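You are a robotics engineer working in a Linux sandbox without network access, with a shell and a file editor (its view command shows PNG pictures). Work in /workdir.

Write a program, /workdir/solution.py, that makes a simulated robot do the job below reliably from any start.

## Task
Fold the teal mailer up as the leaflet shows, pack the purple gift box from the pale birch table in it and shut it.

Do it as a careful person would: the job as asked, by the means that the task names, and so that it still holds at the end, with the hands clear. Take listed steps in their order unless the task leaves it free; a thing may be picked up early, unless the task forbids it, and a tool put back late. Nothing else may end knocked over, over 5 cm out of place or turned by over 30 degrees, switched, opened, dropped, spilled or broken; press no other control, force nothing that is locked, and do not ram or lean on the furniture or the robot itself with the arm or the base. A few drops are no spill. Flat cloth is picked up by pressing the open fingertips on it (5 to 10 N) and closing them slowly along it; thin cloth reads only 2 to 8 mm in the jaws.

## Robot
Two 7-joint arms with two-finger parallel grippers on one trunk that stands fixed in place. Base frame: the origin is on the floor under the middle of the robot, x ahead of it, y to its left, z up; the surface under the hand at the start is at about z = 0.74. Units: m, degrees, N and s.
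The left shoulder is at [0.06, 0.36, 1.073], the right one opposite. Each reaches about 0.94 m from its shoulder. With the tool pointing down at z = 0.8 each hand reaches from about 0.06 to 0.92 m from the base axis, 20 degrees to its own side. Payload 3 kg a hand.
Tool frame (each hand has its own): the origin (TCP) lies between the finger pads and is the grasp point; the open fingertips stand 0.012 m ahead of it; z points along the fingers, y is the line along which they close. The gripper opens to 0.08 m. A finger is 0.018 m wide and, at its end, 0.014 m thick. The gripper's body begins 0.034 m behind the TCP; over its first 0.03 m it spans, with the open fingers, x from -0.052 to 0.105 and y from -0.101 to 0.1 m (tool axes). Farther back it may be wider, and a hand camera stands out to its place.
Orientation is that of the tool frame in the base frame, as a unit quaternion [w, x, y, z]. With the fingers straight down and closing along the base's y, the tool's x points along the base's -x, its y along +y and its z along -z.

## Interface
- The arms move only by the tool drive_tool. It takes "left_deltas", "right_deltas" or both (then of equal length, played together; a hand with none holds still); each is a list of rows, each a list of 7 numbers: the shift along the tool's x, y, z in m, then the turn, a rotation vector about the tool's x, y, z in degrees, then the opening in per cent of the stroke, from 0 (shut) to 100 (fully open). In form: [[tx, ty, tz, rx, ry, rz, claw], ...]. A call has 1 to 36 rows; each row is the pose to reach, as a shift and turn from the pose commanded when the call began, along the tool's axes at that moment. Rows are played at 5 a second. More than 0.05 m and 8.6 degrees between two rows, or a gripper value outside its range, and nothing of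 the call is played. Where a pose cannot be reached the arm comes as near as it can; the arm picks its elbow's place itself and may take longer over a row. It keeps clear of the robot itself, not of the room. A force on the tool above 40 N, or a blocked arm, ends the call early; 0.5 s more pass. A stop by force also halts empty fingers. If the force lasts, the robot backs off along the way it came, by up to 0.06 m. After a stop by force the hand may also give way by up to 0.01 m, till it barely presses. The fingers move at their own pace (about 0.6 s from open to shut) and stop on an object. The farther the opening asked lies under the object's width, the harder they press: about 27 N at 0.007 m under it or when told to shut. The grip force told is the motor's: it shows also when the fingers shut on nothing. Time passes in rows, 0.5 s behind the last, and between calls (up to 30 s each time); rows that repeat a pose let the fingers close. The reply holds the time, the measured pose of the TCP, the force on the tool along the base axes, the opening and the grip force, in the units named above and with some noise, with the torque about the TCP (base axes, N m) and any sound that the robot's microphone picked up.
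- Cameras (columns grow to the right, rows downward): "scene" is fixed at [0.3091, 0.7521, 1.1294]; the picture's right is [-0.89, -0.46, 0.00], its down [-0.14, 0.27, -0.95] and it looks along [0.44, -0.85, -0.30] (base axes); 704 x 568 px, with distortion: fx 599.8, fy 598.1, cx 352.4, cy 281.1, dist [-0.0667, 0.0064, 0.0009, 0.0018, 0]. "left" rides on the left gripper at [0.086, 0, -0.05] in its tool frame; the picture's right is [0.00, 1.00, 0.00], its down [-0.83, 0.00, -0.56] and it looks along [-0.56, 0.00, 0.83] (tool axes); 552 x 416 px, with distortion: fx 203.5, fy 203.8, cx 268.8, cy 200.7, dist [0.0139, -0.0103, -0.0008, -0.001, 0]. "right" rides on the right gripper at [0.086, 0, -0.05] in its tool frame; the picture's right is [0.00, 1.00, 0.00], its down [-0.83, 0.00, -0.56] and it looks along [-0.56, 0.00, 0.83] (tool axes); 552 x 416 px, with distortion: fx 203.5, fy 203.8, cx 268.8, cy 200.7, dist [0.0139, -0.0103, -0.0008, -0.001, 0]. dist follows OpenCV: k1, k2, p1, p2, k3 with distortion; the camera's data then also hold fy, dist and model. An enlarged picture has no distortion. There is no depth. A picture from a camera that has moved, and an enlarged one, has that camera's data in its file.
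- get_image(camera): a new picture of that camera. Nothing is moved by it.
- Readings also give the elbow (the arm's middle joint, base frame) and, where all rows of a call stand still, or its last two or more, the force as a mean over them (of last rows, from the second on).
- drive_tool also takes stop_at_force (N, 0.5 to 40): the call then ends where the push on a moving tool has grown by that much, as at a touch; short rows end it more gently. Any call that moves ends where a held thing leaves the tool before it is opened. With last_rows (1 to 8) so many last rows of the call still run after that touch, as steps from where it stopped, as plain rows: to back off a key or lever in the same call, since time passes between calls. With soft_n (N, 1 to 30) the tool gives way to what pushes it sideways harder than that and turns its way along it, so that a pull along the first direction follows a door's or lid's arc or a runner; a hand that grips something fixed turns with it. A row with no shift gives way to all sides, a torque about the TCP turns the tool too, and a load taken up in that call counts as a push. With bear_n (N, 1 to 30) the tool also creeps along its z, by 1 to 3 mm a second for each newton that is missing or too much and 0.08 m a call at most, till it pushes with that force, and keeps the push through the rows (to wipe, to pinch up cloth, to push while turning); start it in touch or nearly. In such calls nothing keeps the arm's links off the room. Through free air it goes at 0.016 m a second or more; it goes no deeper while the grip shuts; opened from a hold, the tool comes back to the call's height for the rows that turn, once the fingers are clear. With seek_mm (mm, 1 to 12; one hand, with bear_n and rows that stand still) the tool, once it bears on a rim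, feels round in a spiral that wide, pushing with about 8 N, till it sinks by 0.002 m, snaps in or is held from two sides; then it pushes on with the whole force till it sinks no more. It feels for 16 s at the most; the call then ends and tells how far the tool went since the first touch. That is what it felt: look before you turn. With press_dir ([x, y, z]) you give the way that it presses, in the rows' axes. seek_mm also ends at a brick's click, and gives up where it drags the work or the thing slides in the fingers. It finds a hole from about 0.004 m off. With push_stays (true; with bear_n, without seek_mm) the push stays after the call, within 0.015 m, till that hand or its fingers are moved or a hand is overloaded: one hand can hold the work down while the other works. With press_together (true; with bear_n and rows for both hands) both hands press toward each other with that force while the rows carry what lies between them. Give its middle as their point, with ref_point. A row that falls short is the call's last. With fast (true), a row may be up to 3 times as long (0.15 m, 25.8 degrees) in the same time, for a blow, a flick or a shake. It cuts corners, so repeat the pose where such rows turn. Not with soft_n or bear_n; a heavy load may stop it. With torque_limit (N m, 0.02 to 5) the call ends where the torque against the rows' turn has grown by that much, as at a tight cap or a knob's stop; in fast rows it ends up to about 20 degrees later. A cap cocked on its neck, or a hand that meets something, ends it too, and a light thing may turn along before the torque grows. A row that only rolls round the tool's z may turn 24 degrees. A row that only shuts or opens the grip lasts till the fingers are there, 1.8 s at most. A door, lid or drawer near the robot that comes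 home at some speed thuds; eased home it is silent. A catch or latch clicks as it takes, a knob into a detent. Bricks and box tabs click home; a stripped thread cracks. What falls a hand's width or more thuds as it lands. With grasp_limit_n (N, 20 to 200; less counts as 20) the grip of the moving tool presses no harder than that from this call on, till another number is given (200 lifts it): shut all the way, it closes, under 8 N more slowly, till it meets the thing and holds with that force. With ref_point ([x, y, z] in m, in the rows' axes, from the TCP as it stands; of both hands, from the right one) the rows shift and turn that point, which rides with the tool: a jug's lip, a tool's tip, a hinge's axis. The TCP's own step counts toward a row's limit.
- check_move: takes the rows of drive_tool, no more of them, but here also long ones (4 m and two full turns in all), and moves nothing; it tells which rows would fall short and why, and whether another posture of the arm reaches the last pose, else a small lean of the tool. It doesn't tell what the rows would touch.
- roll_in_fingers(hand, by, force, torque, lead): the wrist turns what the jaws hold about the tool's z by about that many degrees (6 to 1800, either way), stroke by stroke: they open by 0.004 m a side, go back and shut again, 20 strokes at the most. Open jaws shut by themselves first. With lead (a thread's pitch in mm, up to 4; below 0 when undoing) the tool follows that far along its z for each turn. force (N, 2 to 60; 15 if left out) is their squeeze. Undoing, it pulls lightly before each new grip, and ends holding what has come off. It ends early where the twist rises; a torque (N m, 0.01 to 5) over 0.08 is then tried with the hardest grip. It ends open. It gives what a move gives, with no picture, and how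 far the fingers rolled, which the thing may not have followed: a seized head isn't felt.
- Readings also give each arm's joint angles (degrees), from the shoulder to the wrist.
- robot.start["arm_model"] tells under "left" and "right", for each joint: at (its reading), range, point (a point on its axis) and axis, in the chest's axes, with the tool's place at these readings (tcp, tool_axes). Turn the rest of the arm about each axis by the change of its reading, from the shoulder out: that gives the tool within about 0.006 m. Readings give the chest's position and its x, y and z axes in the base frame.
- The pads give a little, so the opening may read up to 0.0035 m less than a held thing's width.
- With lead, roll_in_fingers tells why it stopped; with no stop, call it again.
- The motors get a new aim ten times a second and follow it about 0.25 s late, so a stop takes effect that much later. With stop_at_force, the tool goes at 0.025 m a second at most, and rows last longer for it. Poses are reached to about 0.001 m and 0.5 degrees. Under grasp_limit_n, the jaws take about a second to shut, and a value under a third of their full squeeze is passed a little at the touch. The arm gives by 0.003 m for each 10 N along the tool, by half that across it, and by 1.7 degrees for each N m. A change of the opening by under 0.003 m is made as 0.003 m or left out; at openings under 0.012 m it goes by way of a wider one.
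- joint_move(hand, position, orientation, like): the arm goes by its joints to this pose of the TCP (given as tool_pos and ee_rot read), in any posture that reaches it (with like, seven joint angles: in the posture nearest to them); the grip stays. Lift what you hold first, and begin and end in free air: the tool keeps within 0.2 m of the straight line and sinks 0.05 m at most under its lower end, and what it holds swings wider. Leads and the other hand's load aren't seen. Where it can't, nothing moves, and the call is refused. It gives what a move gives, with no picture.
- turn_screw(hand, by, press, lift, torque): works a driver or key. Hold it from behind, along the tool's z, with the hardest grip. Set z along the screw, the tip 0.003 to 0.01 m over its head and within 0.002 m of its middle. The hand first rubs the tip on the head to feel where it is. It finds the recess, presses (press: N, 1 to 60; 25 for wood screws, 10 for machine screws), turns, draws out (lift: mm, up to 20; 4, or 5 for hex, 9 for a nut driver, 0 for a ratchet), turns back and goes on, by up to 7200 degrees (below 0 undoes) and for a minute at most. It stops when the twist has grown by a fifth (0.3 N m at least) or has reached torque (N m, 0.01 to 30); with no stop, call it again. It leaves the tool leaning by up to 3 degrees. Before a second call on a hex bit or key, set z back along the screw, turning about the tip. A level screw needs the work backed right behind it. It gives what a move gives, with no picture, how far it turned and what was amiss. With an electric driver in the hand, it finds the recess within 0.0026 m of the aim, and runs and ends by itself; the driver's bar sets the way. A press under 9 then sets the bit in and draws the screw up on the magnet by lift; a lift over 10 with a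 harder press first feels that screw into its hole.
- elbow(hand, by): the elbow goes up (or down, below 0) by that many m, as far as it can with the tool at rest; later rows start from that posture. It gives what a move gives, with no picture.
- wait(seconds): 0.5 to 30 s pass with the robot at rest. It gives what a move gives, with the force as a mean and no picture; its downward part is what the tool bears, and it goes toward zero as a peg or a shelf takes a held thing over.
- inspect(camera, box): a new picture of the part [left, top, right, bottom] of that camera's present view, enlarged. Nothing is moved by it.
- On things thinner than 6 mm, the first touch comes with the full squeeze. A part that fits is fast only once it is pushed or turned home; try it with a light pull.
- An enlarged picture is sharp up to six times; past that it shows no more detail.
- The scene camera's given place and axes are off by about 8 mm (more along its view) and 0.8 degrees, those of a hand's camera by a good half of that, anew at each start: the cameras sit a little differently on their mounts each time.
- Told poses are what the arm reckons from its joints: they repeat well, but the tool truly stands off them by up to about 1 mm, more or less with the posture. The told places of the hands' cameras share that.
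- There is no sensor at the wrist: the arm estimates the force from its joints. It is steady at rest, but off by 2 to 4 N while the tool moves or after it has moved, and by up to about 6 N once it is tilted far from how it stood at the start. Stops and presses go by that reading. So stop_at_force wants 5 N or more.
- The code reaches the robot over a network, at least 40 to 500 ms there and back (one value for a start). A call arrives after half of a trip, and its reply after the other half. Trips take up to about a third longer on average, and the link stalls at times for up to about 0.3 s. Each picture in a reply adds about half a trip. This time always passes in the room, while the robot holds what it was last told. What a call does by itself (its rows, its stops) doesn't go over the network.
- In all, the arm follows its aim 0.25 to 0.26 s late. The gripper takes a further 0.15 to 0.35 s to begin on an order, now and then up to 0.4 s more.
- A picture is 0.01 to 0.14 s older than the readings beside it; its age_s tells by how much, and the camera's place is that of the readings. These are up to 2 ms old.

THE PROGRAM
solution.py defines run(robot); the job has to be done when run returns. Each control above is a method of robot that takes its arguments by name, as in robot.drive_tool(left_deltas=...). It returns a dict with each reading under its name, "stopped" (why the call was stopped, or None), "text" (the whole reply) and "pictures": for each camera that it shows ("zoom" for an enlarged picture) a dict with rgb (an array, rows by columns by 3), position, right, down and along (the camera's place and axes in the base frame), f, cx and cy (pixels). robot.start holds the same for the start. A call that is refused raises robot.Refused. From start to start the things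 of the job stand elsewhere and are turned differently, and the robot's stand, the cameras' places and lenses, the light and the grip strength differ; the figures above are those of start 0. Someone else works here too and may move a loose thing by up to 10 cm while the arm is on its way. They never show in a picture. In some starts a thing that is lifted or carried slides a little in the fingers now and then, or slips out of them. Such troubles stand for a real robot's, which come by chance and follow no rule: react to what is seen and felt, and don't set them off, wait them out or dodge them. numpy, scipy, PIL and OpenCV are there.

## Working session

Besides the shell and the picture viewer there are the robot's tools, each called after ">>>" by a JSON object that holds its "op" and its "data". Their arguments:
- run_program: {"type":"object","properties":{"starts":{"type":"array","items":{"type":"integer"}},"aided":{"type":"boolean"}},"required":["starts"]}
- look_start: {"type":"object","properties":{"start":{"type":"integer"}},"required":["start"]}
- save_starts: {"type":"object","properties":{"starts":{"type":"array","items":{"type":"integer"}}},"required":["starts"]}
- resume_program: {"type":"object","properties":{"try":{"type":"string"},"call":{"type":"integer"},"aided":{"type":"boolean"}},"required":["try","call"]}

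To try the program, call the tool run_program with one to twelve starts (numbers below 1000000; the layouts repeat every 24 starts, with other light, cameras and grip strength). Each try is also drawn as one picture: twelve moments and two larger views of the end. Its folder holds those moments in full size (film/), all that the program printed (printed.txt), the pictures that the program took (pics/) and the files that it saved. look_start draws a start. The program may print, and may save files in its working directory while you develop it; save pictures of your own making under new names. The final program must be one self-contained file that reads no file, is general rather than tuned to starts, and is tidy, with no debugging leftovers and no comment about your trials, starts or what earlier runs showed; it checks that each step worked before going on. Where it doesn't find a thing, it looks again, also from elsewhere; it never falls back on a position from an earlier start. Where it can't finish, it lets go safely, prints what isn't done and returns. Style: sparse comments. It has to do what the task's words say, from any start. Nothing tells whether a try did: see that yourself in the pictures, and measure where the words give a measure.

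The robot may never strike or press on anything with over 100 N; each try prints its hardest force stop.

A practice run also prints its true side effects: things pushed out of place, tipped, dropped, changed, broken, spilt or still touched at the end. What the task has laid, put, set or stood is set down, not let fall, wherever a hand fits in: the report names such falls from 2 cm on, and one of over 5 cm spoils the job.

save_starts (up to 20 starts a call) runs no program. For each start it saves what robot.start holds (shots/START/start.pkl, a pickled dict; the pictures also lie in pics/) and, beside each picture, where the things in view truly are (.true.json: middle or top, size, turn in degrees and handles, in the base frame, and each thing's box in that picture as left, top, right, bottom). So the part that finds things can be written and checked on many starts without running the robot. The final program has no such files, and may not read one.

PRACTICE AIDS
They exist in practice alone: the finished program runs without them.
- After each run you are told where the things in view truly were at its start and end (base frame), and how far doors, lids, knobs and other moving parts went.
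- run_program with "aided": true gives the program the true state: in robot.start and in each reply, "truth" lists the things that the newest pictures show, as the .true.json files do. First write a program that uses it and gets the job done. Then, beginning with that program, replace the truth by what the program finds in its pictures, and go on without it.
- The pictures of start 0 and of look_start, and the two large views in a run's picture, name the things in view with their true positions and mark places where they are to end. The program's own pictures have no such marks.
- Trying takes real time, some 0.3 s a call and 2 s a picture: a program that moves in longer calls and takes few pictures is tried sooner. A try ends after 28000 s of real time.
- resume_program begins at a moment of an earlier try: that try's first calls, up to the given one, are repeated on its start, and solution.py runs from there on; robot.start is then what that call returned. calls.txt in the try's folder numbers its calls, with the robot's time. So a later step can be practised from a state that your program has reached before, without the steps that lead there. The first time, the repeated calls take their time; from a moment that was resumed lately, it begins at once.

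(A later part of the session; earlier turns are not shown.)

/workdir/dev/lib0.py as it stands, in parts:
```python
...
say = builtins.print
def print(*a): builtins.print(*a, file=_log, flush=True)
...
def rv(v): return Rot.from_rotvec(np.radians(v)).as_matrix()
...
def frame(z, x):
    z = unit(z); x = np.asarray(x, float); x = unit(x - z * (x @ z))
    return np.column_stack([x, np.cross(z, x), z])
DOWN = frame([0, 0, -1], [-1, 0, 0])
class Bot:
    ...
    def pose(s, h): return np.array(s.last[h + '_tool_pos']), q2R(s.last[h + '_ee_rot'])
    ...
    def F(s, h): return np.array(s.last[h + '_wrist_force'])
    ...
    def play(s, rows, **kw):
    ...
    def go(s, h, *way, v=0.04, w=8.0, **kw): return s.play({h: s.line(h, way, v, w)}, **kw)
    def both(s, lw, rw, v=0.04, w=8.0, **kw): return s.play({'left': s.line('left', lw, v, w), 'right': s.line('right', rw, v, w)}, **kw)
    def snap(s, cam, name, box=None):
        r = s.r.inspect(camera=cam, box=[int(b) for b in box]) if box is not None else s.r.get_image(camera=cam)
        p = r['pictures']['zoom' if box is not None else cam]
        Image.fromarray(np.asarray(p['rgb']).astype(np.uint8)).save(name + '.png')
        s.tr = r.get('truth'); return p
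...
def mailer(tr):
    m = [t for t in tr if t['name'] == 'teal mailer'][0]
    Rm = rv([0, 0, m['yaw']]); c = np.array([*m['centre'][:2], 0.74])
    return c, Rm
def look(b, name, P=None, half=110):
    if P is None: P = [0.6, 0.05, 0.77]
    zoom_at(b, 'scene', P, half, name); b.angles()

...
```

```bash
cd /workdir; cat >> dev/lib0.py <<'EOF'
def ang(b, name=None):
    d = {}
    for cam in ('scene', 'right', 'left'):
        b.snap(cam, 'x'); d.update({t['name'].replace('teal mailer ', ''): t['now'] for t in b.tr if 'now' in t})
        if name in d: return d[name]
    return d if name is None else None
Z = np.array([0, 0, 1.0])
def where(b):
    for cam in ('scene', 'right', 'left'):
        b.snap(cam, 'x')
        if any(t['name'] == 'teal mailer' for t in b.tr): return mailer(b.tr)
EOF
cat > dev/e7.py <<'EOF'
def main(robot):
    b = Bot(robot); h = 'left'
    c, M = mailer(robot.start['truth'])
    sg = 1
    for tilt, dz, g, v in ((0, 0.001, 100, 0.005), (0, 0.006, 100, 0.005), (0, 0.003, 100, 0.002), (15, 0.003, 100, 0.005), (15, 0.003, 100, 0.005), (30, 0.003, 100, 0.005), (30, 0.003, 100, 0.005), (0, 0.003, 0, 0.005)):
        R = rv([0, tilt, 0]) @ DOWN
        z0 = 0.0022 + 0.012 * np.cos(np.radians(tilt)) + 0.008 * np.sin(np.radians(tilt))
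        b.go(h, (c + Z * 0.05, R, g), (c + Z * (z0 + 0.004),)); b.go(h, (c + Z * (z0 - dz),), v=0.002)
        F0 = b.F(h); p0 = b.pose(h)[0]; c0, _ = where(b)
        b.go(h, (c + Z * (z0 - dz) + [0, sg * 0.04, 0],), v=v); F1 = b.F(h); p1 = b.pose(h)[0]
        b.go(h, (b.cmd[h][0] + Z * 0.03,))
        c, M = where(b); say(tilt, dz, g, v, F0, F1, (p1 - p0)[:2], (c - c0)[:2], round(p0[2], 4)); sg = -sg
    for i in range(4):
        if c[0] < 0.536: break
        b.go(h, (c + Z * 0.04, DOWN, 100), (c + Z * 0.018,)); b.go(h, (c + Z * 0.0115,), v=0.002)
        b.go(h, (np.array([0.53, 0.05, 0.7515]),), v=0.01); b.go(h, (b.cmd[h][0] + Z * 0.03,)); c, M = where(b)
    say(c)
EOF
cat dev/lib0.py dev/e7.py > solution.py
```

```text
(no output)
```

>>> {"op": "run_program", "data": {"starts": [0], "aided": true}}

```text
start 0: the program ran to its end; ended at 77 s after 68 calls; force stops 0; side effects: none; picture: runs/012_start0/film.png
truly, at the start (base frame, m): teal mailer middle [0.604, 0.042, 0.741], turned -89.0 degrees; gift box middle [0.67, -0.192, 0.75], turned -89.0 degrees; teal mailer inside top [0.608, 0.042, 0.742], turned -89.0 degrees; gift box middle [0.69, -0.28, 0.75], turned 3.0 degrees; teal mailer left inner wall middle [0.602, 0.198, 0.741], turned to 0.0 degrees (shut 90.0, open 0.0); teal mailer left wall top middle [0.602, 0.174, 0.741], turned to 0.0 degrees (shut 90.0, open 0.0); teal mailer right inner wall middle [0.605, -0.114, 0.741], turned to 0.0 degrees (shut 90.0, open 0.0); teal mailer left outer wall middle [0.603, 0.15, 0.741], turned to -0.0 degrees (shut 90.0, open 0.0); teal mailer right wall top middle [0.605, -0.091, 0.741], turned to 0.0 degrees (shut 90.0, open 0.0); teal mailer left back ear middle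 [0.674, 0.147, 0.741], turned to 0.0 degrees (shut 90.0, open 0.0); teal mailer left front ear middle [0.531, 0.146, 0.741], turned to -0.0 degrees (shut 90.0, open 0.0); teal mailer right outer wall middle [0.605, -0.066, 0.741], turned to -0.0 degrees (shut 90.0, open 0.0); gift box middle [0.69, 0.4, 0.75], turned 5.0 degrees; teal mailer right front ear middle [0.533, -0.064, 0.741], turned to -0.0 degrees (shut 90.0, open 0.0); teal mailer right back ear middle [0.676, -0.063, 0.741], turned to 0.0 degrees (shut 90.0, open 0.0); teal mailer left lid wing middle [0.75, 0.136, 0.741], turned to 0.0 degrees (shut 90.0, open 0.0)
truly, at the end (base frame, m): teal mailer middle [0.533, 0.047, 0.741], turned -88.0 degrees; gift box middle [0.671, -0.2, 0.75], turned -88.0 degrees; teal mailer inside top [0.537, 0.047, 0.742], turned -88.0 degrees; teal mailer front wall middle [0.46, 0.045, 0.741], turned to 0.1 degrees (shut 90.0, open 0.0); teal mailer back wall middle [0.606, 0.049, 0.741], turned to -0.0 degrees (shut 90.0, open 0.0); teal mailer left outer wall middle [0.53, 0.155, 0.741], turned to 0.0 degrees (shut 90.0, open 0.0); teal mailer right outer wall middle [0.536, -0.061, 0.741], turned to 0.0 degrees (shut 90.0, open 0.0); teal mailer left front ear middle [0.458, 0.15, 0.741], turned to 0.0 degrees (shut 90.0, open 0.0); teal mailer left back ear middle [0.601, 0.154, 0.741], turned to 0.1 degrees (shut 90.0, open 0.0); teal mailer right front ear middle [0.464, -0.06, 0.741], turned to 0.1 degrees (shut 90.0, open 0.0); teal mailer left wall top middle [0.529, 0.179, 0.741], turned to 0.0 degrees (shut 90.0, open 0.0); teal mailer right back ear middle [0.607, -0.056, 0.741], turned to 0.1 degrees (shut 90.0, open 0.0); teal mailer right wall top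 middle [0.536, -0.085, 0.741], turned to 0.0 degrees (shut 90.0, open 0.0); teal mailer lid middle [0.678, 0.051, 0.741], turned to 0.0 degrees (shut 90.0, open 0.0); teal mailer left inner wall middle [0.528, 0.203, 0.741], turned to 0.0 degrees (shut 90.0, open 0.0); teal mailer right inner wall middle [0.537, -0.109, 0.741], turned to 0.0 degrees (shut 90.0, open 0.0)
truly, parts that move: teal mailer left inner wall turns from 90 (shut) to 0 (open) degrees: 0 at the start, 0 to 0 on the way, 0 at the end; teal mailer left wall top turns from 90 (shut) to 0 (open) degrees: 0 at the start, 0 to 0 on the way, 0 at the end; teal mailer right inner wall turns from 90 (shut) to 0 (open) degrees: 0 at the start, 0 to 0 on the way, 0 at the end; teal mailer left outer wall turns from 90 (shut) to 0 (open) degrees: -0 at the start, -0 to -0 on the way, 0 at the end; teal mailer right wall top turns from 90 (shut) to 0 (open) degrees: 0 at the start, 0 to 0 on the way, 0 at the end; teal mailer left back ear turns from 90 (shut) to 0 (open) degrees: 0 at the start, 0 to 0.1 on the way, 0.1 at the end; teal mailer left front ear turns from 90 (shut) to 0 (open) degrees: -0 at the start, -0 to -0 on the way, 0 at the end; teal mailer right outer wall turns from 90 (shut) to 0 (open) degrees: -0 at the start, -0 to 0.1 on the way, 0 at the end
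0 0.001 100 0.005 [-1.4  0.1  1.6] [-2.5 -1.4  5. ] [0.0002 0.0407] [0.001 0.013] 0.7545
0 0.006 100 0.005 [-4.5  1.5 10.9] [ 0.2  5.3 10.8] [ 0.0013 -0.039 ] [ 0.002 -0.022] 0.7543
0 0.003 100 0.002 [-1.6  1.   5.9] [-1.7 -1.6  7.7] [-0.0001  0.0398] [0.    0.019] 0.7545
15 0.003 100 0.005 [-2.7  2.1  6.5] [-0.7  3.2  6.5] [ 0.0016 -0.039 ] [ 0.001 -0.027] 0.7564
15 0.003 100 0.005 [-2.  -0.7  7.3] [-1.8 -2.8  8.2] [0.0005 0.0383] [0.001 0.027] 0.7561
30 0.003 100 0.005 [-4.1 -0.1  8.3] [0.6 4.7 7.8] [ 0.0017 -0.0383] [ 0.001 -0.028] 0.7573
30 0.003 100 0.005 [-2.2  1.2  5.9] [ 1.1 -3.9  6.1] [0.0008 0.0386] [0.    0.029] 0.7573
0 0.003 0 0.005 [-2.1  2.   6.3] [-1.1  4.4  5.8] [ 0.0001 -0.0396] [ 0.001 -0.03 ] 0.7544
[0.533 0.047 0.74 ]
```

```bash
cd /workdir; cat > dev/e8.py <<'EOF'
def main(robot):
    b = Bot(robot)
    c, M = where(b)
    W = lambda x, y, z: c + M @ np.array([x, y, z])
    Rl = M @ frame([np.tan(np.radians(15)), 0, -1], [-1, 0, 0]); Rr = M @ frame([0, 0.45, -1], [0, -1, 0]); X = 0.065; Rv = M @ frame([0, 0, -1], [0, -1, 0])
    b.go('left', (W(-0.07, 0.05, 0.1), Rl, 60))
    b.both([(W(-0.07, 0.045, 0.019),)], [(W(X, -0.13, 0.1), Rr, 0), (W(X, -0.125, -0.005),)])
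    b.go('left', (W(-0.07, 0.045, 0.009),), v=0.002)
    b.go('right', (W(X, -0.105, -0.005),), v=0.005)
    for i in range(1, 5):
        b.go('right', (W(X, -0.105 + 0.004 * i, -0.005 + 0.008 * i),), v=0.003)
        a = ang(b, 'front wall'); say('A', a, b.F('right'), b.last['right_moment'])
    b.go('right', (W(X, -0.08, 0.03), Rv), v=0.003)
    look(b, 'c1', W(0,-0.05,0.01), 80)
    c, M = mailer(b.tr); L = 0.044
    for A in (60, 90, 110, 130, 150, 170):
        a = np.radians(A)
        z = 0.02 if A <= 90 else 0.036 * np.sin(a)
        y = -0.051 - (L * np.cos(a) if A <= 90 else z / np.tan(a)) - 0.009 - 0.001
        if A > 60: b.go('right', (W(X, -0.11, 0.012 + 0.003),),(W(X, -0.10, 0.012 + 0.004),), v=0.008)
        b.go('right', (W(X, min(y,-0.066), 0.012 + 0.02),), (W(X, y, 0.012 + z),), v=0.006)
        h = ang(b, 'front wall'); F = b.F('right')
        b.go('right', (W(X, min(y,-0.066), 0.012 + 0.03),),(W(X, -0.11, 0.012 + 0.02),), v=0.01)
        f = ang(b, 'front wall'); robot.wait(seconds=15); g = ang(b, 'front wall')
        say(A, 'held', h, F, 'free', f, 'later', g)
EOF
cat dev/lib0.py dev/e8.py > solution.py
```

```text
(no output)
```

>>> {"op": "resume_program", "data": {"try": "012_start0", "call": 68, "aided": true}}

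```text
start 0: the program ran to its end; ended at 232 s after 56 calls; force stops 0; side effects: po box is still touched; po box back is still touched; picture: runs/013_start0/film.png
truly, at the start (base frame, m): teal mailer middle [0.604, 0.042, 0.741], turned -89.0 degrees; gift box middle [0.67, -0.192, 0.75], turned -89.0 degrees; teal mailer inside top [0.608, 0.042, 0.742], turned -89.0 degrees; gift box middle [0.69, -0.28, 0.75], turned 3.0 degrees; teal mailer left inner wall middle [0.602, 0.198, 0.741], turned to 0.0 degrees (shut 90.0, open 0.0); teal mailer left wall top middle [0.602, 0.174, 0.741], turned to 0.0 degrees (shut 90.0, open 0.0); teal mailer right inner wall middle [0.605, -0.114, 0.741], turned to 0.0 degrees (shut 90.0, open 0.0); teal mailer left outer wall middle [0.603, 0.15, 0.741], turned to -0.0 degrees (shut 90.0, open 0.0); teal mailer right wall top middle [0.605, -0.091, 0.741], turned to 0.0 degrees (shut 90.0, open 0.0); teal mailer left back ear middle [0.674, 0.147, 0.741], turned to 0.0 degrees (shut 90.0, open 0.0); teal mailer left front ear middle [0.531, 0.146, 0.741], turned to -0.0 degrees (shut 90.0, open 0.0); teal mailer right outer wall middle [0.605, -0.066, 0.741], turned to -0.0 degrees (shut 90.0, open 0.0); gift box middle [0.69, 0.4, 0.75], turned 5.0 degrees; teal mailer right front ear middle [0.533, -0.064, 0.741], turned to -0.0 degrees (shut 90.0, open 0.0); teal mailer right back ear middle [0.676, -0.063, 0.741], turned to 0.0 degrees (shut 90.0, open 0.0); teal mailer left lid wing middle [0.75, 0.136, 0.741], turned to 0.0 degrees (shut 90.0, open 0.0)
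truly, at the end (base frame, m): teal mailer middle [0.567, 0.051, 0.741], turned -70.0 degrees; gift box middle [0.671, -0.2, 0.75], turned -88.0 degrees; teal mailer inside top [0.571, 0.052, 0.742], turned -70.0 degrees; teal mailer left back ear middle [0.598, 0.174, 0.741], turned to 1.3 degrees (shut 90.0, open 0.0); teal mailer left outer wall middle [0.53, 0.152, 0.741], turned to 0.6 degrees (shut 90.0, open 0.0); teal mailer back wall middle [0.636, 0.076, 0.741], turned to -0.0 degrees (shut 90.0, open 0.0); teal mailer left wall top middle [0.522, 0.175, 0.741], turned to -0.0 degrees (shut 90.0, open 0.0); teal mailer front wall middle [0.5, 0.026, 0.748], turned to 18.7 degrees (shut 90.0, open 0.0); teal mailer left inner wall middle [0.514, 0.197, 0.742], turned to -0.0 degrees (shut 90.0, open 0.0); teal mailer right front ear middle [0.537, -0.072, 0.748], turned to 0.1 degrees (shut 90.0, open 0.0); teal mailer left front ear middle [0.465, 0.126, 0.748], turned to 0.0 degrees (shut 90.0, open 0.0); teal mailer left lid wing middle [0.674, 0.189, 0.741], turned to 1.3 degrees (shut 90.0, open 0.0); teal mailer lid middle [0.703, 0.1, 0.741], turned to 0.0 degrees (shut 90.0, open 0.0); teal mailer right back ear middle [0.67, -0.024, 0.741], turned to 0.1 degrees (shut 90.0, open 0.0); teal mailer right outer wall middle [0.604, -0.051, 0.741], turned to 0.0 degrees (shut 90.0, open 0.0); teal mailer right wall top middle [0.612, -0.074, 0.741], turned to 0.0 degrees (shut 90.0, open 0.0)
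truly, parts that move: teal mailer left inner wall turns from 90 (shut) to 0 (open) degrees: 0 at the start, 0 to 0 on the way, -0 at the end; teal mailer left wall top turns from 90 (shut) to 0 (open) degrees: 0 at the start, 0 to 0 on the way, -0 at the end; teal mailer right inner wall turns from 90 (shut) to 0 (open) degrees: 0 at the start, 0 to 0 on the way, 0 at the end; teal mailer left outer wall turns from 90 (shut) to 0 (open) degrees: -0 at the start, -0 to 4 on the way, 0.6 at the end; teal mailer right wall top turns from 90 (shut) to 0 (open) degrees: 0 at the start, 0 to 0 on the way, 0 at the end; teal mailer left back ear turns from 90 (shut) to 0 (open) degrees: 0 at the start, 0 to 4 on the way, 1.3 at the end; teal mailer left front ear turns from 90 (shut) to 0 (open) degrees: -0 at the start, -0 to -0 on the way, 0 at the end; teal mailer right outer wall turns from 90 (shut) to 0 (open) degrees: -0 at the start, -0 to 0.1 on the way, 0 at the end
A 7.3 [-2.6 -1.  -1.9] [-0.03, 0.04, 0.03]
A 11.0 [-3.6 -1.7 -1.9] [-0.11, 0.24, -0.05]
A 14.6 [-5.9 -3.8 -2. ] [0.04, 0.02, 0.02]
A 30.8 [-5.1 -2.9 -3.4] [-0.02, -0.07, 0.09]
60 held 47.1 [-6.7 -2.1  1.4] free 21.4 later 21.4
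90 held 47.0 [-7.2 -4.6  5.6] free 22.3 later 22.3
110 held 55.0 [-5.6 -2.6  3.1] free 25.2 later 25.1
130 held 19.6 [-1.6  0.   0.5] free 19.6 later 19.6
150 held 19.6 [-1.9  0.4 -0.5] free 19.6 later 19.6
170 held 9.3 [-1.9  0.2  1.8] free 18.7 later 18.7
```

```bash
cd /workdir; cat > dev/e8.py <<'EOF'
def main(robot):
    b = Bot(robot)
    c, M = where(b)
    W = lambda x, y, z: c + M @ np.array([x, y, z])
    Rl = M @ frame([np.tan(np.radians(15)), 0, -1], [-1, 0, 0]); X = 0.06
    L = 0.044
    def at(A, lean=0, over=0.008):
        a = np.radians(A); Rr = M @ frame([0, np.tan(np.radians(lean)), -1], [0, -1, 0])
        if A + lean <= 90: e = W(X, -0.051 - L * np.cos(a), L * np.sin(a)) + Rr[:, 2] * over
        else: e = W(X, -0.051 - (L - over) * np.cos(a), (L - over) * np.sin(a))
        return e + Rr @ [0.009, 0, -0.012], Rr, 0
    b.go('left', (W(-0.07, 0.05, 0.1), Rl, 100))
    p, R, g = at(0, 22)
    b.both([(W(-0.07, 0.06, 0.019),)], [(p + [-0.02, 0, 0.1], R, 0), (p + [-0.02, 0, -0.005],)])
    b.go('left', (W(-0.07, 0.06, 0.007),), v=0.002)
    b.go('right', (p + [0.002, 0, -0.008],), v=0.005)
    prev = 0
    lean = lambda A: max(0, 22 - max(0, A - 20) * 0.5)
    for A in (15, 30, 45, 60, 75, 90, 105, 120, 135, 150):
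        b.play({'right': [at(a, lean(a)) for a in np.arange(prev, A + 0.1, 5)]})
        h = ang(b, 'front wall'); F = robot.wait(seconds=1)['right_wrist_force']; cc = mailer(b.tr)[0] - c
        f = None
        if A >= 45:
            prev = 10
            b.play({'right': [at(a, lean(A)) for a in np.arange(A, prev - 0.1, -10)]})
            f = ang(b, 'front wall'); F0 = robot.wait(seconds=1)['right_wrist_force']
            b.go('right', at(prev, lean(prev)))
        else: prev = A; F0 = None
        say(A, 'held', h, F, 'free', f, F0, cc[:2])
    robot.wait(seconds=30); say(ang(b, 'front wall'))
EOF
cat dev/lib0.py dev/e8.py > solution.py
```

```text
(no output)
```

>>> {"op": "resume_program", "data": {"try": "012_start0", "call": 68, "aided": true}}

```text
start 0: the program ran to its end; ended at 221 s after 69 calls; force stops 0; side effects: po box is still touched; po box lid is still touched; picture: runs/014_start0/film.png
truly, at the start (base frame, m): teal mailer middle [0.604, 0.042, 0.741], turned -89.0 degrees; gift box middle [0.67, -0.192, 0.75], turned -89.0 degrees; teal mailer inside top [0.608, 0.042, 0.742], turned -89.0 degrees; gift box middle [0.69, -0.28, 0.75], turned 3.0 degrees; teal mailer left inner wall middle [0.602, 0.198, 0.741], turned to 0.0 degrees (shut 90.0, open 0.0); teal mailer left wall top middle [0.602, 0.174, 0.741], turned to 0.0 degrees (shut 90.0, open 0.0); teal mailer right inner wall middle [0.605, -0.114, 0.741], turned to 0.0 degrees (shut 90.0, open 0.0); teal mailer left outer wall middle [0.603, 0.15, 0.741], turned to -0.0 degrees (shut 90.0, open 0.0); teal mailer right wall top middle [0.605, -0.091, 0.741], turned to 0.0 degrees (shut 90.0, open 0.0); teal mailer left back ear middle [0.674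, 0.147, 0.741], turned to 0.0 degrees (shut 90.0, open 0.0); teal mailer left front ear middle [0.531, 0.146, 0.741], turned to -0.0 degrees (shut 90.0, open 0.0); teal mailer right outer wall middle [0.605, -0.066, 0.741], turned to -0.0 degrees (shut 90.0, open 0.0); gift box middle [0.69, 0.4, 0.75], turned 5.0 degrees; teal mailer right front ear middle [0.533, -0.064, 0.741], turned to -0.0 degrees (shut 90.0, open 0.0); teal mailer right back ear middle [0.676, -0.063, 0.741], turned to 0.0 degrees (shut 90.0, open 0.0); teal mailer left lid wing middle [0.75, 0.136, 0.741], turned to 0.0 degrees (shut 90.0, open 0.0)
truly, at the end (base frame, m): teal mailer middle [0.536, 0.046, 0.741], turned -88.0 degrees; gift box middle [0.671, -0.2, 0.75], turned -88.0 degrees; teal mailer inside top [0.54, 0.047, 0.742], turned -88.0 degrees; teal mailer left back ear middle [0.604, 0.154, 0.741], turned to 1.3 degrees (shut 90.0, open 0.0); teal mailer right front ear middle [0.483, -0.06, 0.761], turned to -8.8 degrees (shut 90.0, open 0.0); teal mailer left outer wall middle [0.532, 0.154, 0.741], turned to 0.2 degrees (shut 90.0, open 0.0); teal mailer back wall middle [0.609, 0.049, 0.741], turned to -0.0 degrees (shut 90.0, open 0.0); teal mailer front wall middle [0.483, 0.045, 0.763], turned to 84.2 degrees (shut 90.0, open 0.0); teal mailer left wall top middle [0.532, 0.179, 0.741], turned to -0.0 degrees (shut 90.0, open 0.0); teal mailer left lid wing middle [0.68, 0.145, 0.741], turned to 1.4 degrees (shut 90.0, open 0.0); teal mailer left inner wall middle [0.531, 0.202, 0.741], turned to -0.0 degrees (shut 90.0, open 0.0); teal mailer lid middle [0.681, 0.051, 0.741], turned to 0.0 degrees (shut 90.0, open 0.0); teal mailer right outer wall middle [0.54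, -0.061, 0.741], turned to -0.0 degrees (shut 90.0, open 0.0); teal mailer left front ear middle [0.476, 0.149, 0.761], turned to -8.8 degrees (shut 90.0, open 0.0); teal mailer right wall top middle [0.541, -0.086, 0.741], turned to 0.0 degrees (shut 90.0, open 0.0); teal mailer right inner wall middle [0.542, -0.109, 0.741], turned to 0.0 degrees (shut 90.0, open 0.0)
truly, parts that move: teal mailer left inner wall turns from 90 (shut) to 0 (open) degrees: 0 at the start, 0 to 0 on the way, -0 at the end; teal mailer left wall top turns from 90 (shut) to 0 (open) degrees: 0 at the start, 0 to 0 on the way, -0 at the end; teal mailer right inner wall turns from 90 (shut) to 0 (open) degrees: 0 at the start, 0 to 0 on the way, 0 at the end; teal mailer left outer wall turns from 90 (shut) to 0 (open) degrees: -0 at the start, -0 to 2.3 on the way, 0.2 at the end; teal mailer right wall top turns from 90 (shut) to 0 (open) degrees: 0 at the start, 0 to 0 on the way, 0 at the end; teal mailer left back ear turns from 90 (shut) to 0 (open) degrees: 0 at the start, 0 to 2.5 on the way, 1.3 at the end; teal mailer left front ear turns from 90 (shut) to 0 (open) degrees: -0 at the start, -25.4 to -0 on the way, -8.8 at the end; teal mailer right outer wall turns from 90 (shut) to 0 (open) degrees: -0 at the start, -0 to -0 on the way, -0 at the end
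15 held 10.2 [-1.4, -1.0, -2.7] free None None [ 0.001 -0.001]
30 held 16.6 [-4.0, -0.9, -3.9] free None None [ 0.003 -0.001]
45 held 38.9 [-2.8, -1.6, -1.5] free 18.2 [1.0, 0.6, 1.5] [ 0.003 -0.001]
60 held 54.4 [-5.0, -1.3, 0.7] free 27.0 [0.6, -1.4, 1.6] [ 0.003 -0.001]
75 held 70.7 [-3.4, 1.6, 0.1] free 36.9 [1.0, -0.2, 1.2] [ 0.003 -0.001]
90 held 86.7 [-2.8, -1.1, -0.4] free 45.8 [-0.2, -0.6, 0.7] [ 0.003 -0.001]
105 held 101.0 [-3.5, 0.2, 2.0] free 54.6 [0.4, 0.4, 1.6] [ 0.003 -0.001]
120 held 118.9 [-2.6, 0.4, 2.0] free 65.2 [0.5, -0.4, 1.5] [ 0.003 -0.001]
135 held 135.6 [-1.6, 0.3, 2.4] free 75.7 [1.5, 1.1, 1.8] [ 0.003 -0.001]
150 held 146.4 [-5.0, -0.2, 6.2] free 84.2 [0.0, -0.2, 1.5] [ 0.003 -0.001]
84.2
```

```bash
cd /workdir; ls runs/014_start0/pics | tail -8; python3 - <<'EOF'
import cv2,glob,numpy as np
fs=sorted(glob.glob('runs/014_start0/pics/*scene.png'))
sel=[fs[-7],fs[-5],fs[-3],fs[-1]]
ims=[cv2.resize(cv2.imread(f)[230:470,290:560],None,fx=1.6,fy=1.6,interpolation=cv2.INTER_CUBIC) for f in sel]
cv2.imwrite('tmp/m.png',np.hstack(ims)); print(sel)
EOF
```

```text
146_scene.json
146_scene.png
151_scene.json
151_scene.png
154_scene.json
154_scene.png
159_scene.json
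159_scene.png
['runs/014_start0/pics/135_scene.png', 'runs/014_start0/pics/143_scene.png', 'runs/014_start0/pics/151_scene.png', 'runs/014_start0/pics/159_scene.png']
```

View /workdir/tmp/m.png

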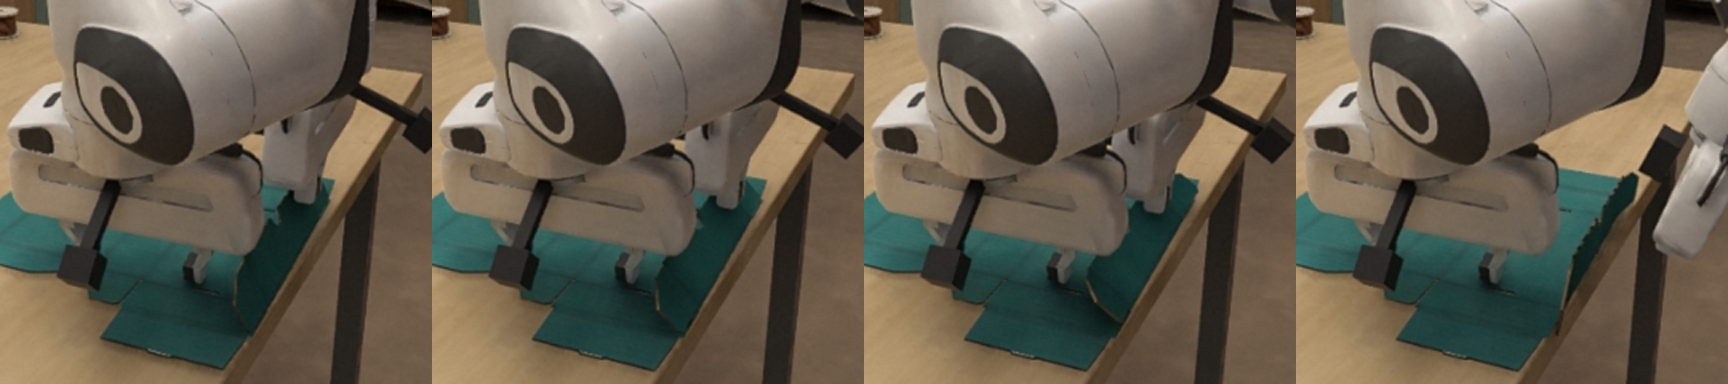

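```bash
cd /workdir; ls; ls dev runs; cat dev/lib0.py; cat dev/e8.py
```

```text
dev
pics
runs
shots
solution.py
start0
tmp
dev:
e1.py
e2.py
e3.py
e4.py
e5.py
e6.py
e7.py
e8.py
geo.py
lib0.py
mont.py

runs:
003_start0
004_start0
005_start0
006_start0
007_start0
008_start0
009_start0
010_start0
011_start0
012_start0
013_start0
014_start0
import numpy as np, time
from PIL import Image
from scipy.spatial.transform import Rotation as Rot, Slerp
np.set_printoptions(precision=4, suppress=True, linewidth=200)
H = ('left', 'right')
import builtins
_log = open('log.txt', 'w')
say = builtins.print
def print(*a): builtins.print(*a, file=_log, flush=True)
def q2R(q): return Rot.from_quat([q[1], q[2], q[3], q[0]]).as_matrix()
def rv(v): return Rot.from_rotvec(np.radians(v)).as_matrix()
def unit(v): v = np.asarray(v, float); return v / np.linalg.norm(v)
def frame(z, x):
    z = unit(z); x = np.asarray(x, float); x = unit(x - z * (x @ z))
    return np.column_stack([x, np.cross(z, x), z])
DOWN = frame([0, 0, -1], [-1, 0, 0])
class Bot:
    def __init__(s, robot):
        s.r = robot; s.last = robot.start; s.cmd = {}; s.grip = {}; s.n = 0; s.loud = False
        for h in H: s.sync(h); s.grip[h] = min(100, 100 * robot.start[h + '_width'] / 0.08)
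    def pose(s, h): return np.array(s.last[h + '_tool_pos']), q2R(s.last[h + '_ee_rot'])
    def sync(s, h): s.cmd[h] = s.pose(h)
    def F(s, h): return np.array(s.last[h + '_wrist_force'])
    def line(s, h, way, v=0.04, w=8.0):
        p0, R0 = s.cmd[h]; g0 = s.grip[h]; rows = []
        for item in way:
            p, R, g = (list(item) + [None, None])[:3]
            p = p0 if p is None else np.asarray(p, float); R = R0 if R is None else R; g = g0 if g is None else g
            d = Rot.from_matrix(R0.T @ R).as_rotvec()
            n = max(1, int(np.ceil(max(np.linalg.norm(p - p0) / v, np.degrees(np.linalg.norm(d)) / w) - 1e-6)))
            for i in range(1, n + 1):
                t = i / n
                rows.append((p0 + t * (p - p0), R0 @ Rot.from_rotvec(t * d).as_matrix(), g))
            p0, R0, g0 = p, R, g
        return rows
    def play(s, rows, **kw):
        n = max(len(r) for r in rows.values())
        rows = {h: r + [r[-1]] * (n - len(r)) for h, r in rows.items()}
        for k in range(0, n, 36):
            a = {}
            for h, r in rows.items():
                p0, R0 = s.cmd[h]
                a[h + '_deltas'] = [[*map(float, R0.T @ (p - p0)), *map(float, np.degrees(Rot.from_matrix(R0.T @ R).as_rotvec())), float(g)] for p, R, g in r[k:k + 36]]
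            t = time.time()
            s.last = s.r.drive_tool(**a, **kw); s.n += 1
            for h, r in rows.items():
                p, R, g = r[k:k + 36][-1]; s.cmd[h] = (p, R); s.grip[h] = g
            short = 'out of reach' in s.last['text']
            if s.last['stopped'] or 'bear_n' in kw or short:
                for h in rows: s.sync(h)
            print(f"#{s.n} t={s.last['time_s']} ", *[f"{h[0]} p={s.pose(h)[0]} err={1000*(s.pose(h)[0]-rows[h][min(n-1,k+35)][0]).round(4)} ang={np.degrees(Rot.from_matrix(s.pose(h)[1]@rows[h][min(n-1,k+35)][1].T).as_rotvec()).round(1)} F={s.F(h)} M={s.last[h+'_moment']} w={s.last[h+'_width']} g={s.last[h+'_finger_force']}" for h in rows])
            extra = [l for l in s.last['text'].split('\n') if not l.startswith(('left_', 'right_', 'time_s', 'chest', 'left joints', 'right joints', 'stops so far'))]
            if extra: print('   >', ' | '.join(extra)[:500])
            if short or (s.last['stopped'] and 'stop_at_force' not in kw): raise SystemError(' | '.join(extra)[:300])
            if s.last['stopped']: return False
        return True
    def go(s, h, *way, v=0.04, w=8.0, **kw): return s.play({h: s.line(h, way, v, w)}, **kw)
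    def both(s, lw, rw, v=0.04, w=8.0, **kw): return s.play({'left': s.line('left', lw, v, w), 'right': s.line('right', rw, v, w)}, **kw)
    def snap(s, cam, name, box=None):
        r = s.r.inspect(camera=cam, box=[int(b) for b in box]) if box is not None else s.r.get_image(camera=cam)
        p = r['pictures']['zoom' if box is not None else cam]
        Image.fromarray(np.asarray(p['rgb']).astype(np.uint8)).save(name + '.png')
        s.tr = r.get('truth'); return p
    def angles(s, tr=None):
        tr = tr or s.tr or []
        (say if s.loud else print)('   ANG', {t['name'].replace('teal mailer ', ''): t['now'] for t in tr if 'now' in t and abs(t['now']) > 0.4}, [(t['centre'], t['yaw'], t['tilt']) for t in tr if t['name'] == 'teal mailer'], 'seen', len(tr))
def project(p, P):
    d = np.asarray(P) - p['position']; w = d @ p['along']
    return np.array([p['cx'] + p['f'] * (d @ p['right']) / w, p['cy'] + p['f'] * (d @ p['down']) / w])
def zoom_at(b, cam, P, half, name):
    p = b.r.start['pictures']['scene'] if cam == 'scene' and 'scene' in b.r.start.get('pictures', {}) else b.r.get_image(camera=cam)['pictures'][cam]
    u, v = project(p, P); h, w = p['rgb'].shape[:2]; hv = half * h / w
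    u = np.clip(u, half, w - half); v = np.clip(v, hv, h - hv)
    return b.snap(cam, name, [u - half, v - hv, u + half, v + hv])
def mailer(tr):
    m = [t for t in tr if t['name'] == 'teal mailer'][0]
    Rm = rv([0, 0, m['yaw']]); c = np.array([*m['centre'][:2], 0.74])
    return c, Rm
def look(b, name, P=None, half=110):
    if P is None: P = [0.6, 0.05, 0.77]
    zoom_at(b, 'scene', P, half, name); b.angles()

def run(robot):
    try: main(robot)
    except SystemError as e: say('ABORT', e)
def ang(b, name=None):
    d = {}
    for cam in ('scene', 'right', 'left'):
        b.snap(cam, 'x'); d.update({t['name'].replace('teal mailer ', ''): t['now'] for t in b.tr if 'now' in t})
        if name in d: return d[name]
    return d if name is None else None
Z = np.array([0, 0, 1.0])
def where(b):
    for cam in ('scene', 'right', 'left'):
        b.snap(cam, 'x')
        if any(t['name'] == 'teal mailer' for t in b.tr): return mailer(b.tr)
def main(robot):
    b = Bot(robot)
    c, M = where(b)
    W = lambda x, y, z: c + M @ np.array([x, y, z])
    Rl = M @ frame([np.tan(np.radians(15)), 0, -1], [-1, 0, 0]); X = 0.06
    L = 0.044
    def at(A, lean=0, over=0.008):
        a = np.radians(A); Rr = M @ frame([0, np.tan(np.radians(lean)), -1], [0, -1, 0])
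        if A + lean <= 90: e = W(X, -0.051 - L * np.cos(a), L * np.sin(a)) + Rr[:, 2] * over
        else: e = W(X, -0.051 - (L - over) * np.cos(a), (L - over) * np.sin(a))
        return e + Rr @ [0.009, 0, -0.012], Rr, 0
    b.go('left', (W(-0.07, 0.05, 0.1), Rl, 100))
    p, R, g = at(0, 22)
    b.both([(W(-0.07, 0.06, 0.019),)], [(p + [-0.02, 0, 0.1], R, 0), (p + [-0.02, 0, -0.005],)])
    b.go('left', (W(-0.07, 0.06, 0.007),), v=0.002)
    b.go('right', (p + [0.002, 0, -0.008],), v=0.005)
    prev = 0
    lean = lambda A: max(0, 22 - max(0, A - 20) * 0.5)
    for A in (15, 30, 45, 60, 75, 90, 105, 120, 135, 150):
        b.play({'right': [at(a, lean(a)) for a in np.arange(prev, A + 0.1, 5)]})
        h = ang(b, 'front wall'); F = robot.wait(seconds=1)['right_wrist_force']; cc = mailer(b.tr)[0] - c
        f = None
        if A >= 45:
            prev = 10
            b.play({'right': [at(a, lean(A)) for a in np.arange(A, prev - 0.1, -10)]})
            f = ang(b, 'front wall'); F0 = robot.wait(seconds=1)['right_wrist_force']
            b.go('right', at(prev, lean(prev)))
        else: prev = A; F0 = None
        say(A, 'held', h, F, 'free', f, F0, cc[:2])
    robot.wait(seconds=30); say(ang(b, 'front wall'))
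```

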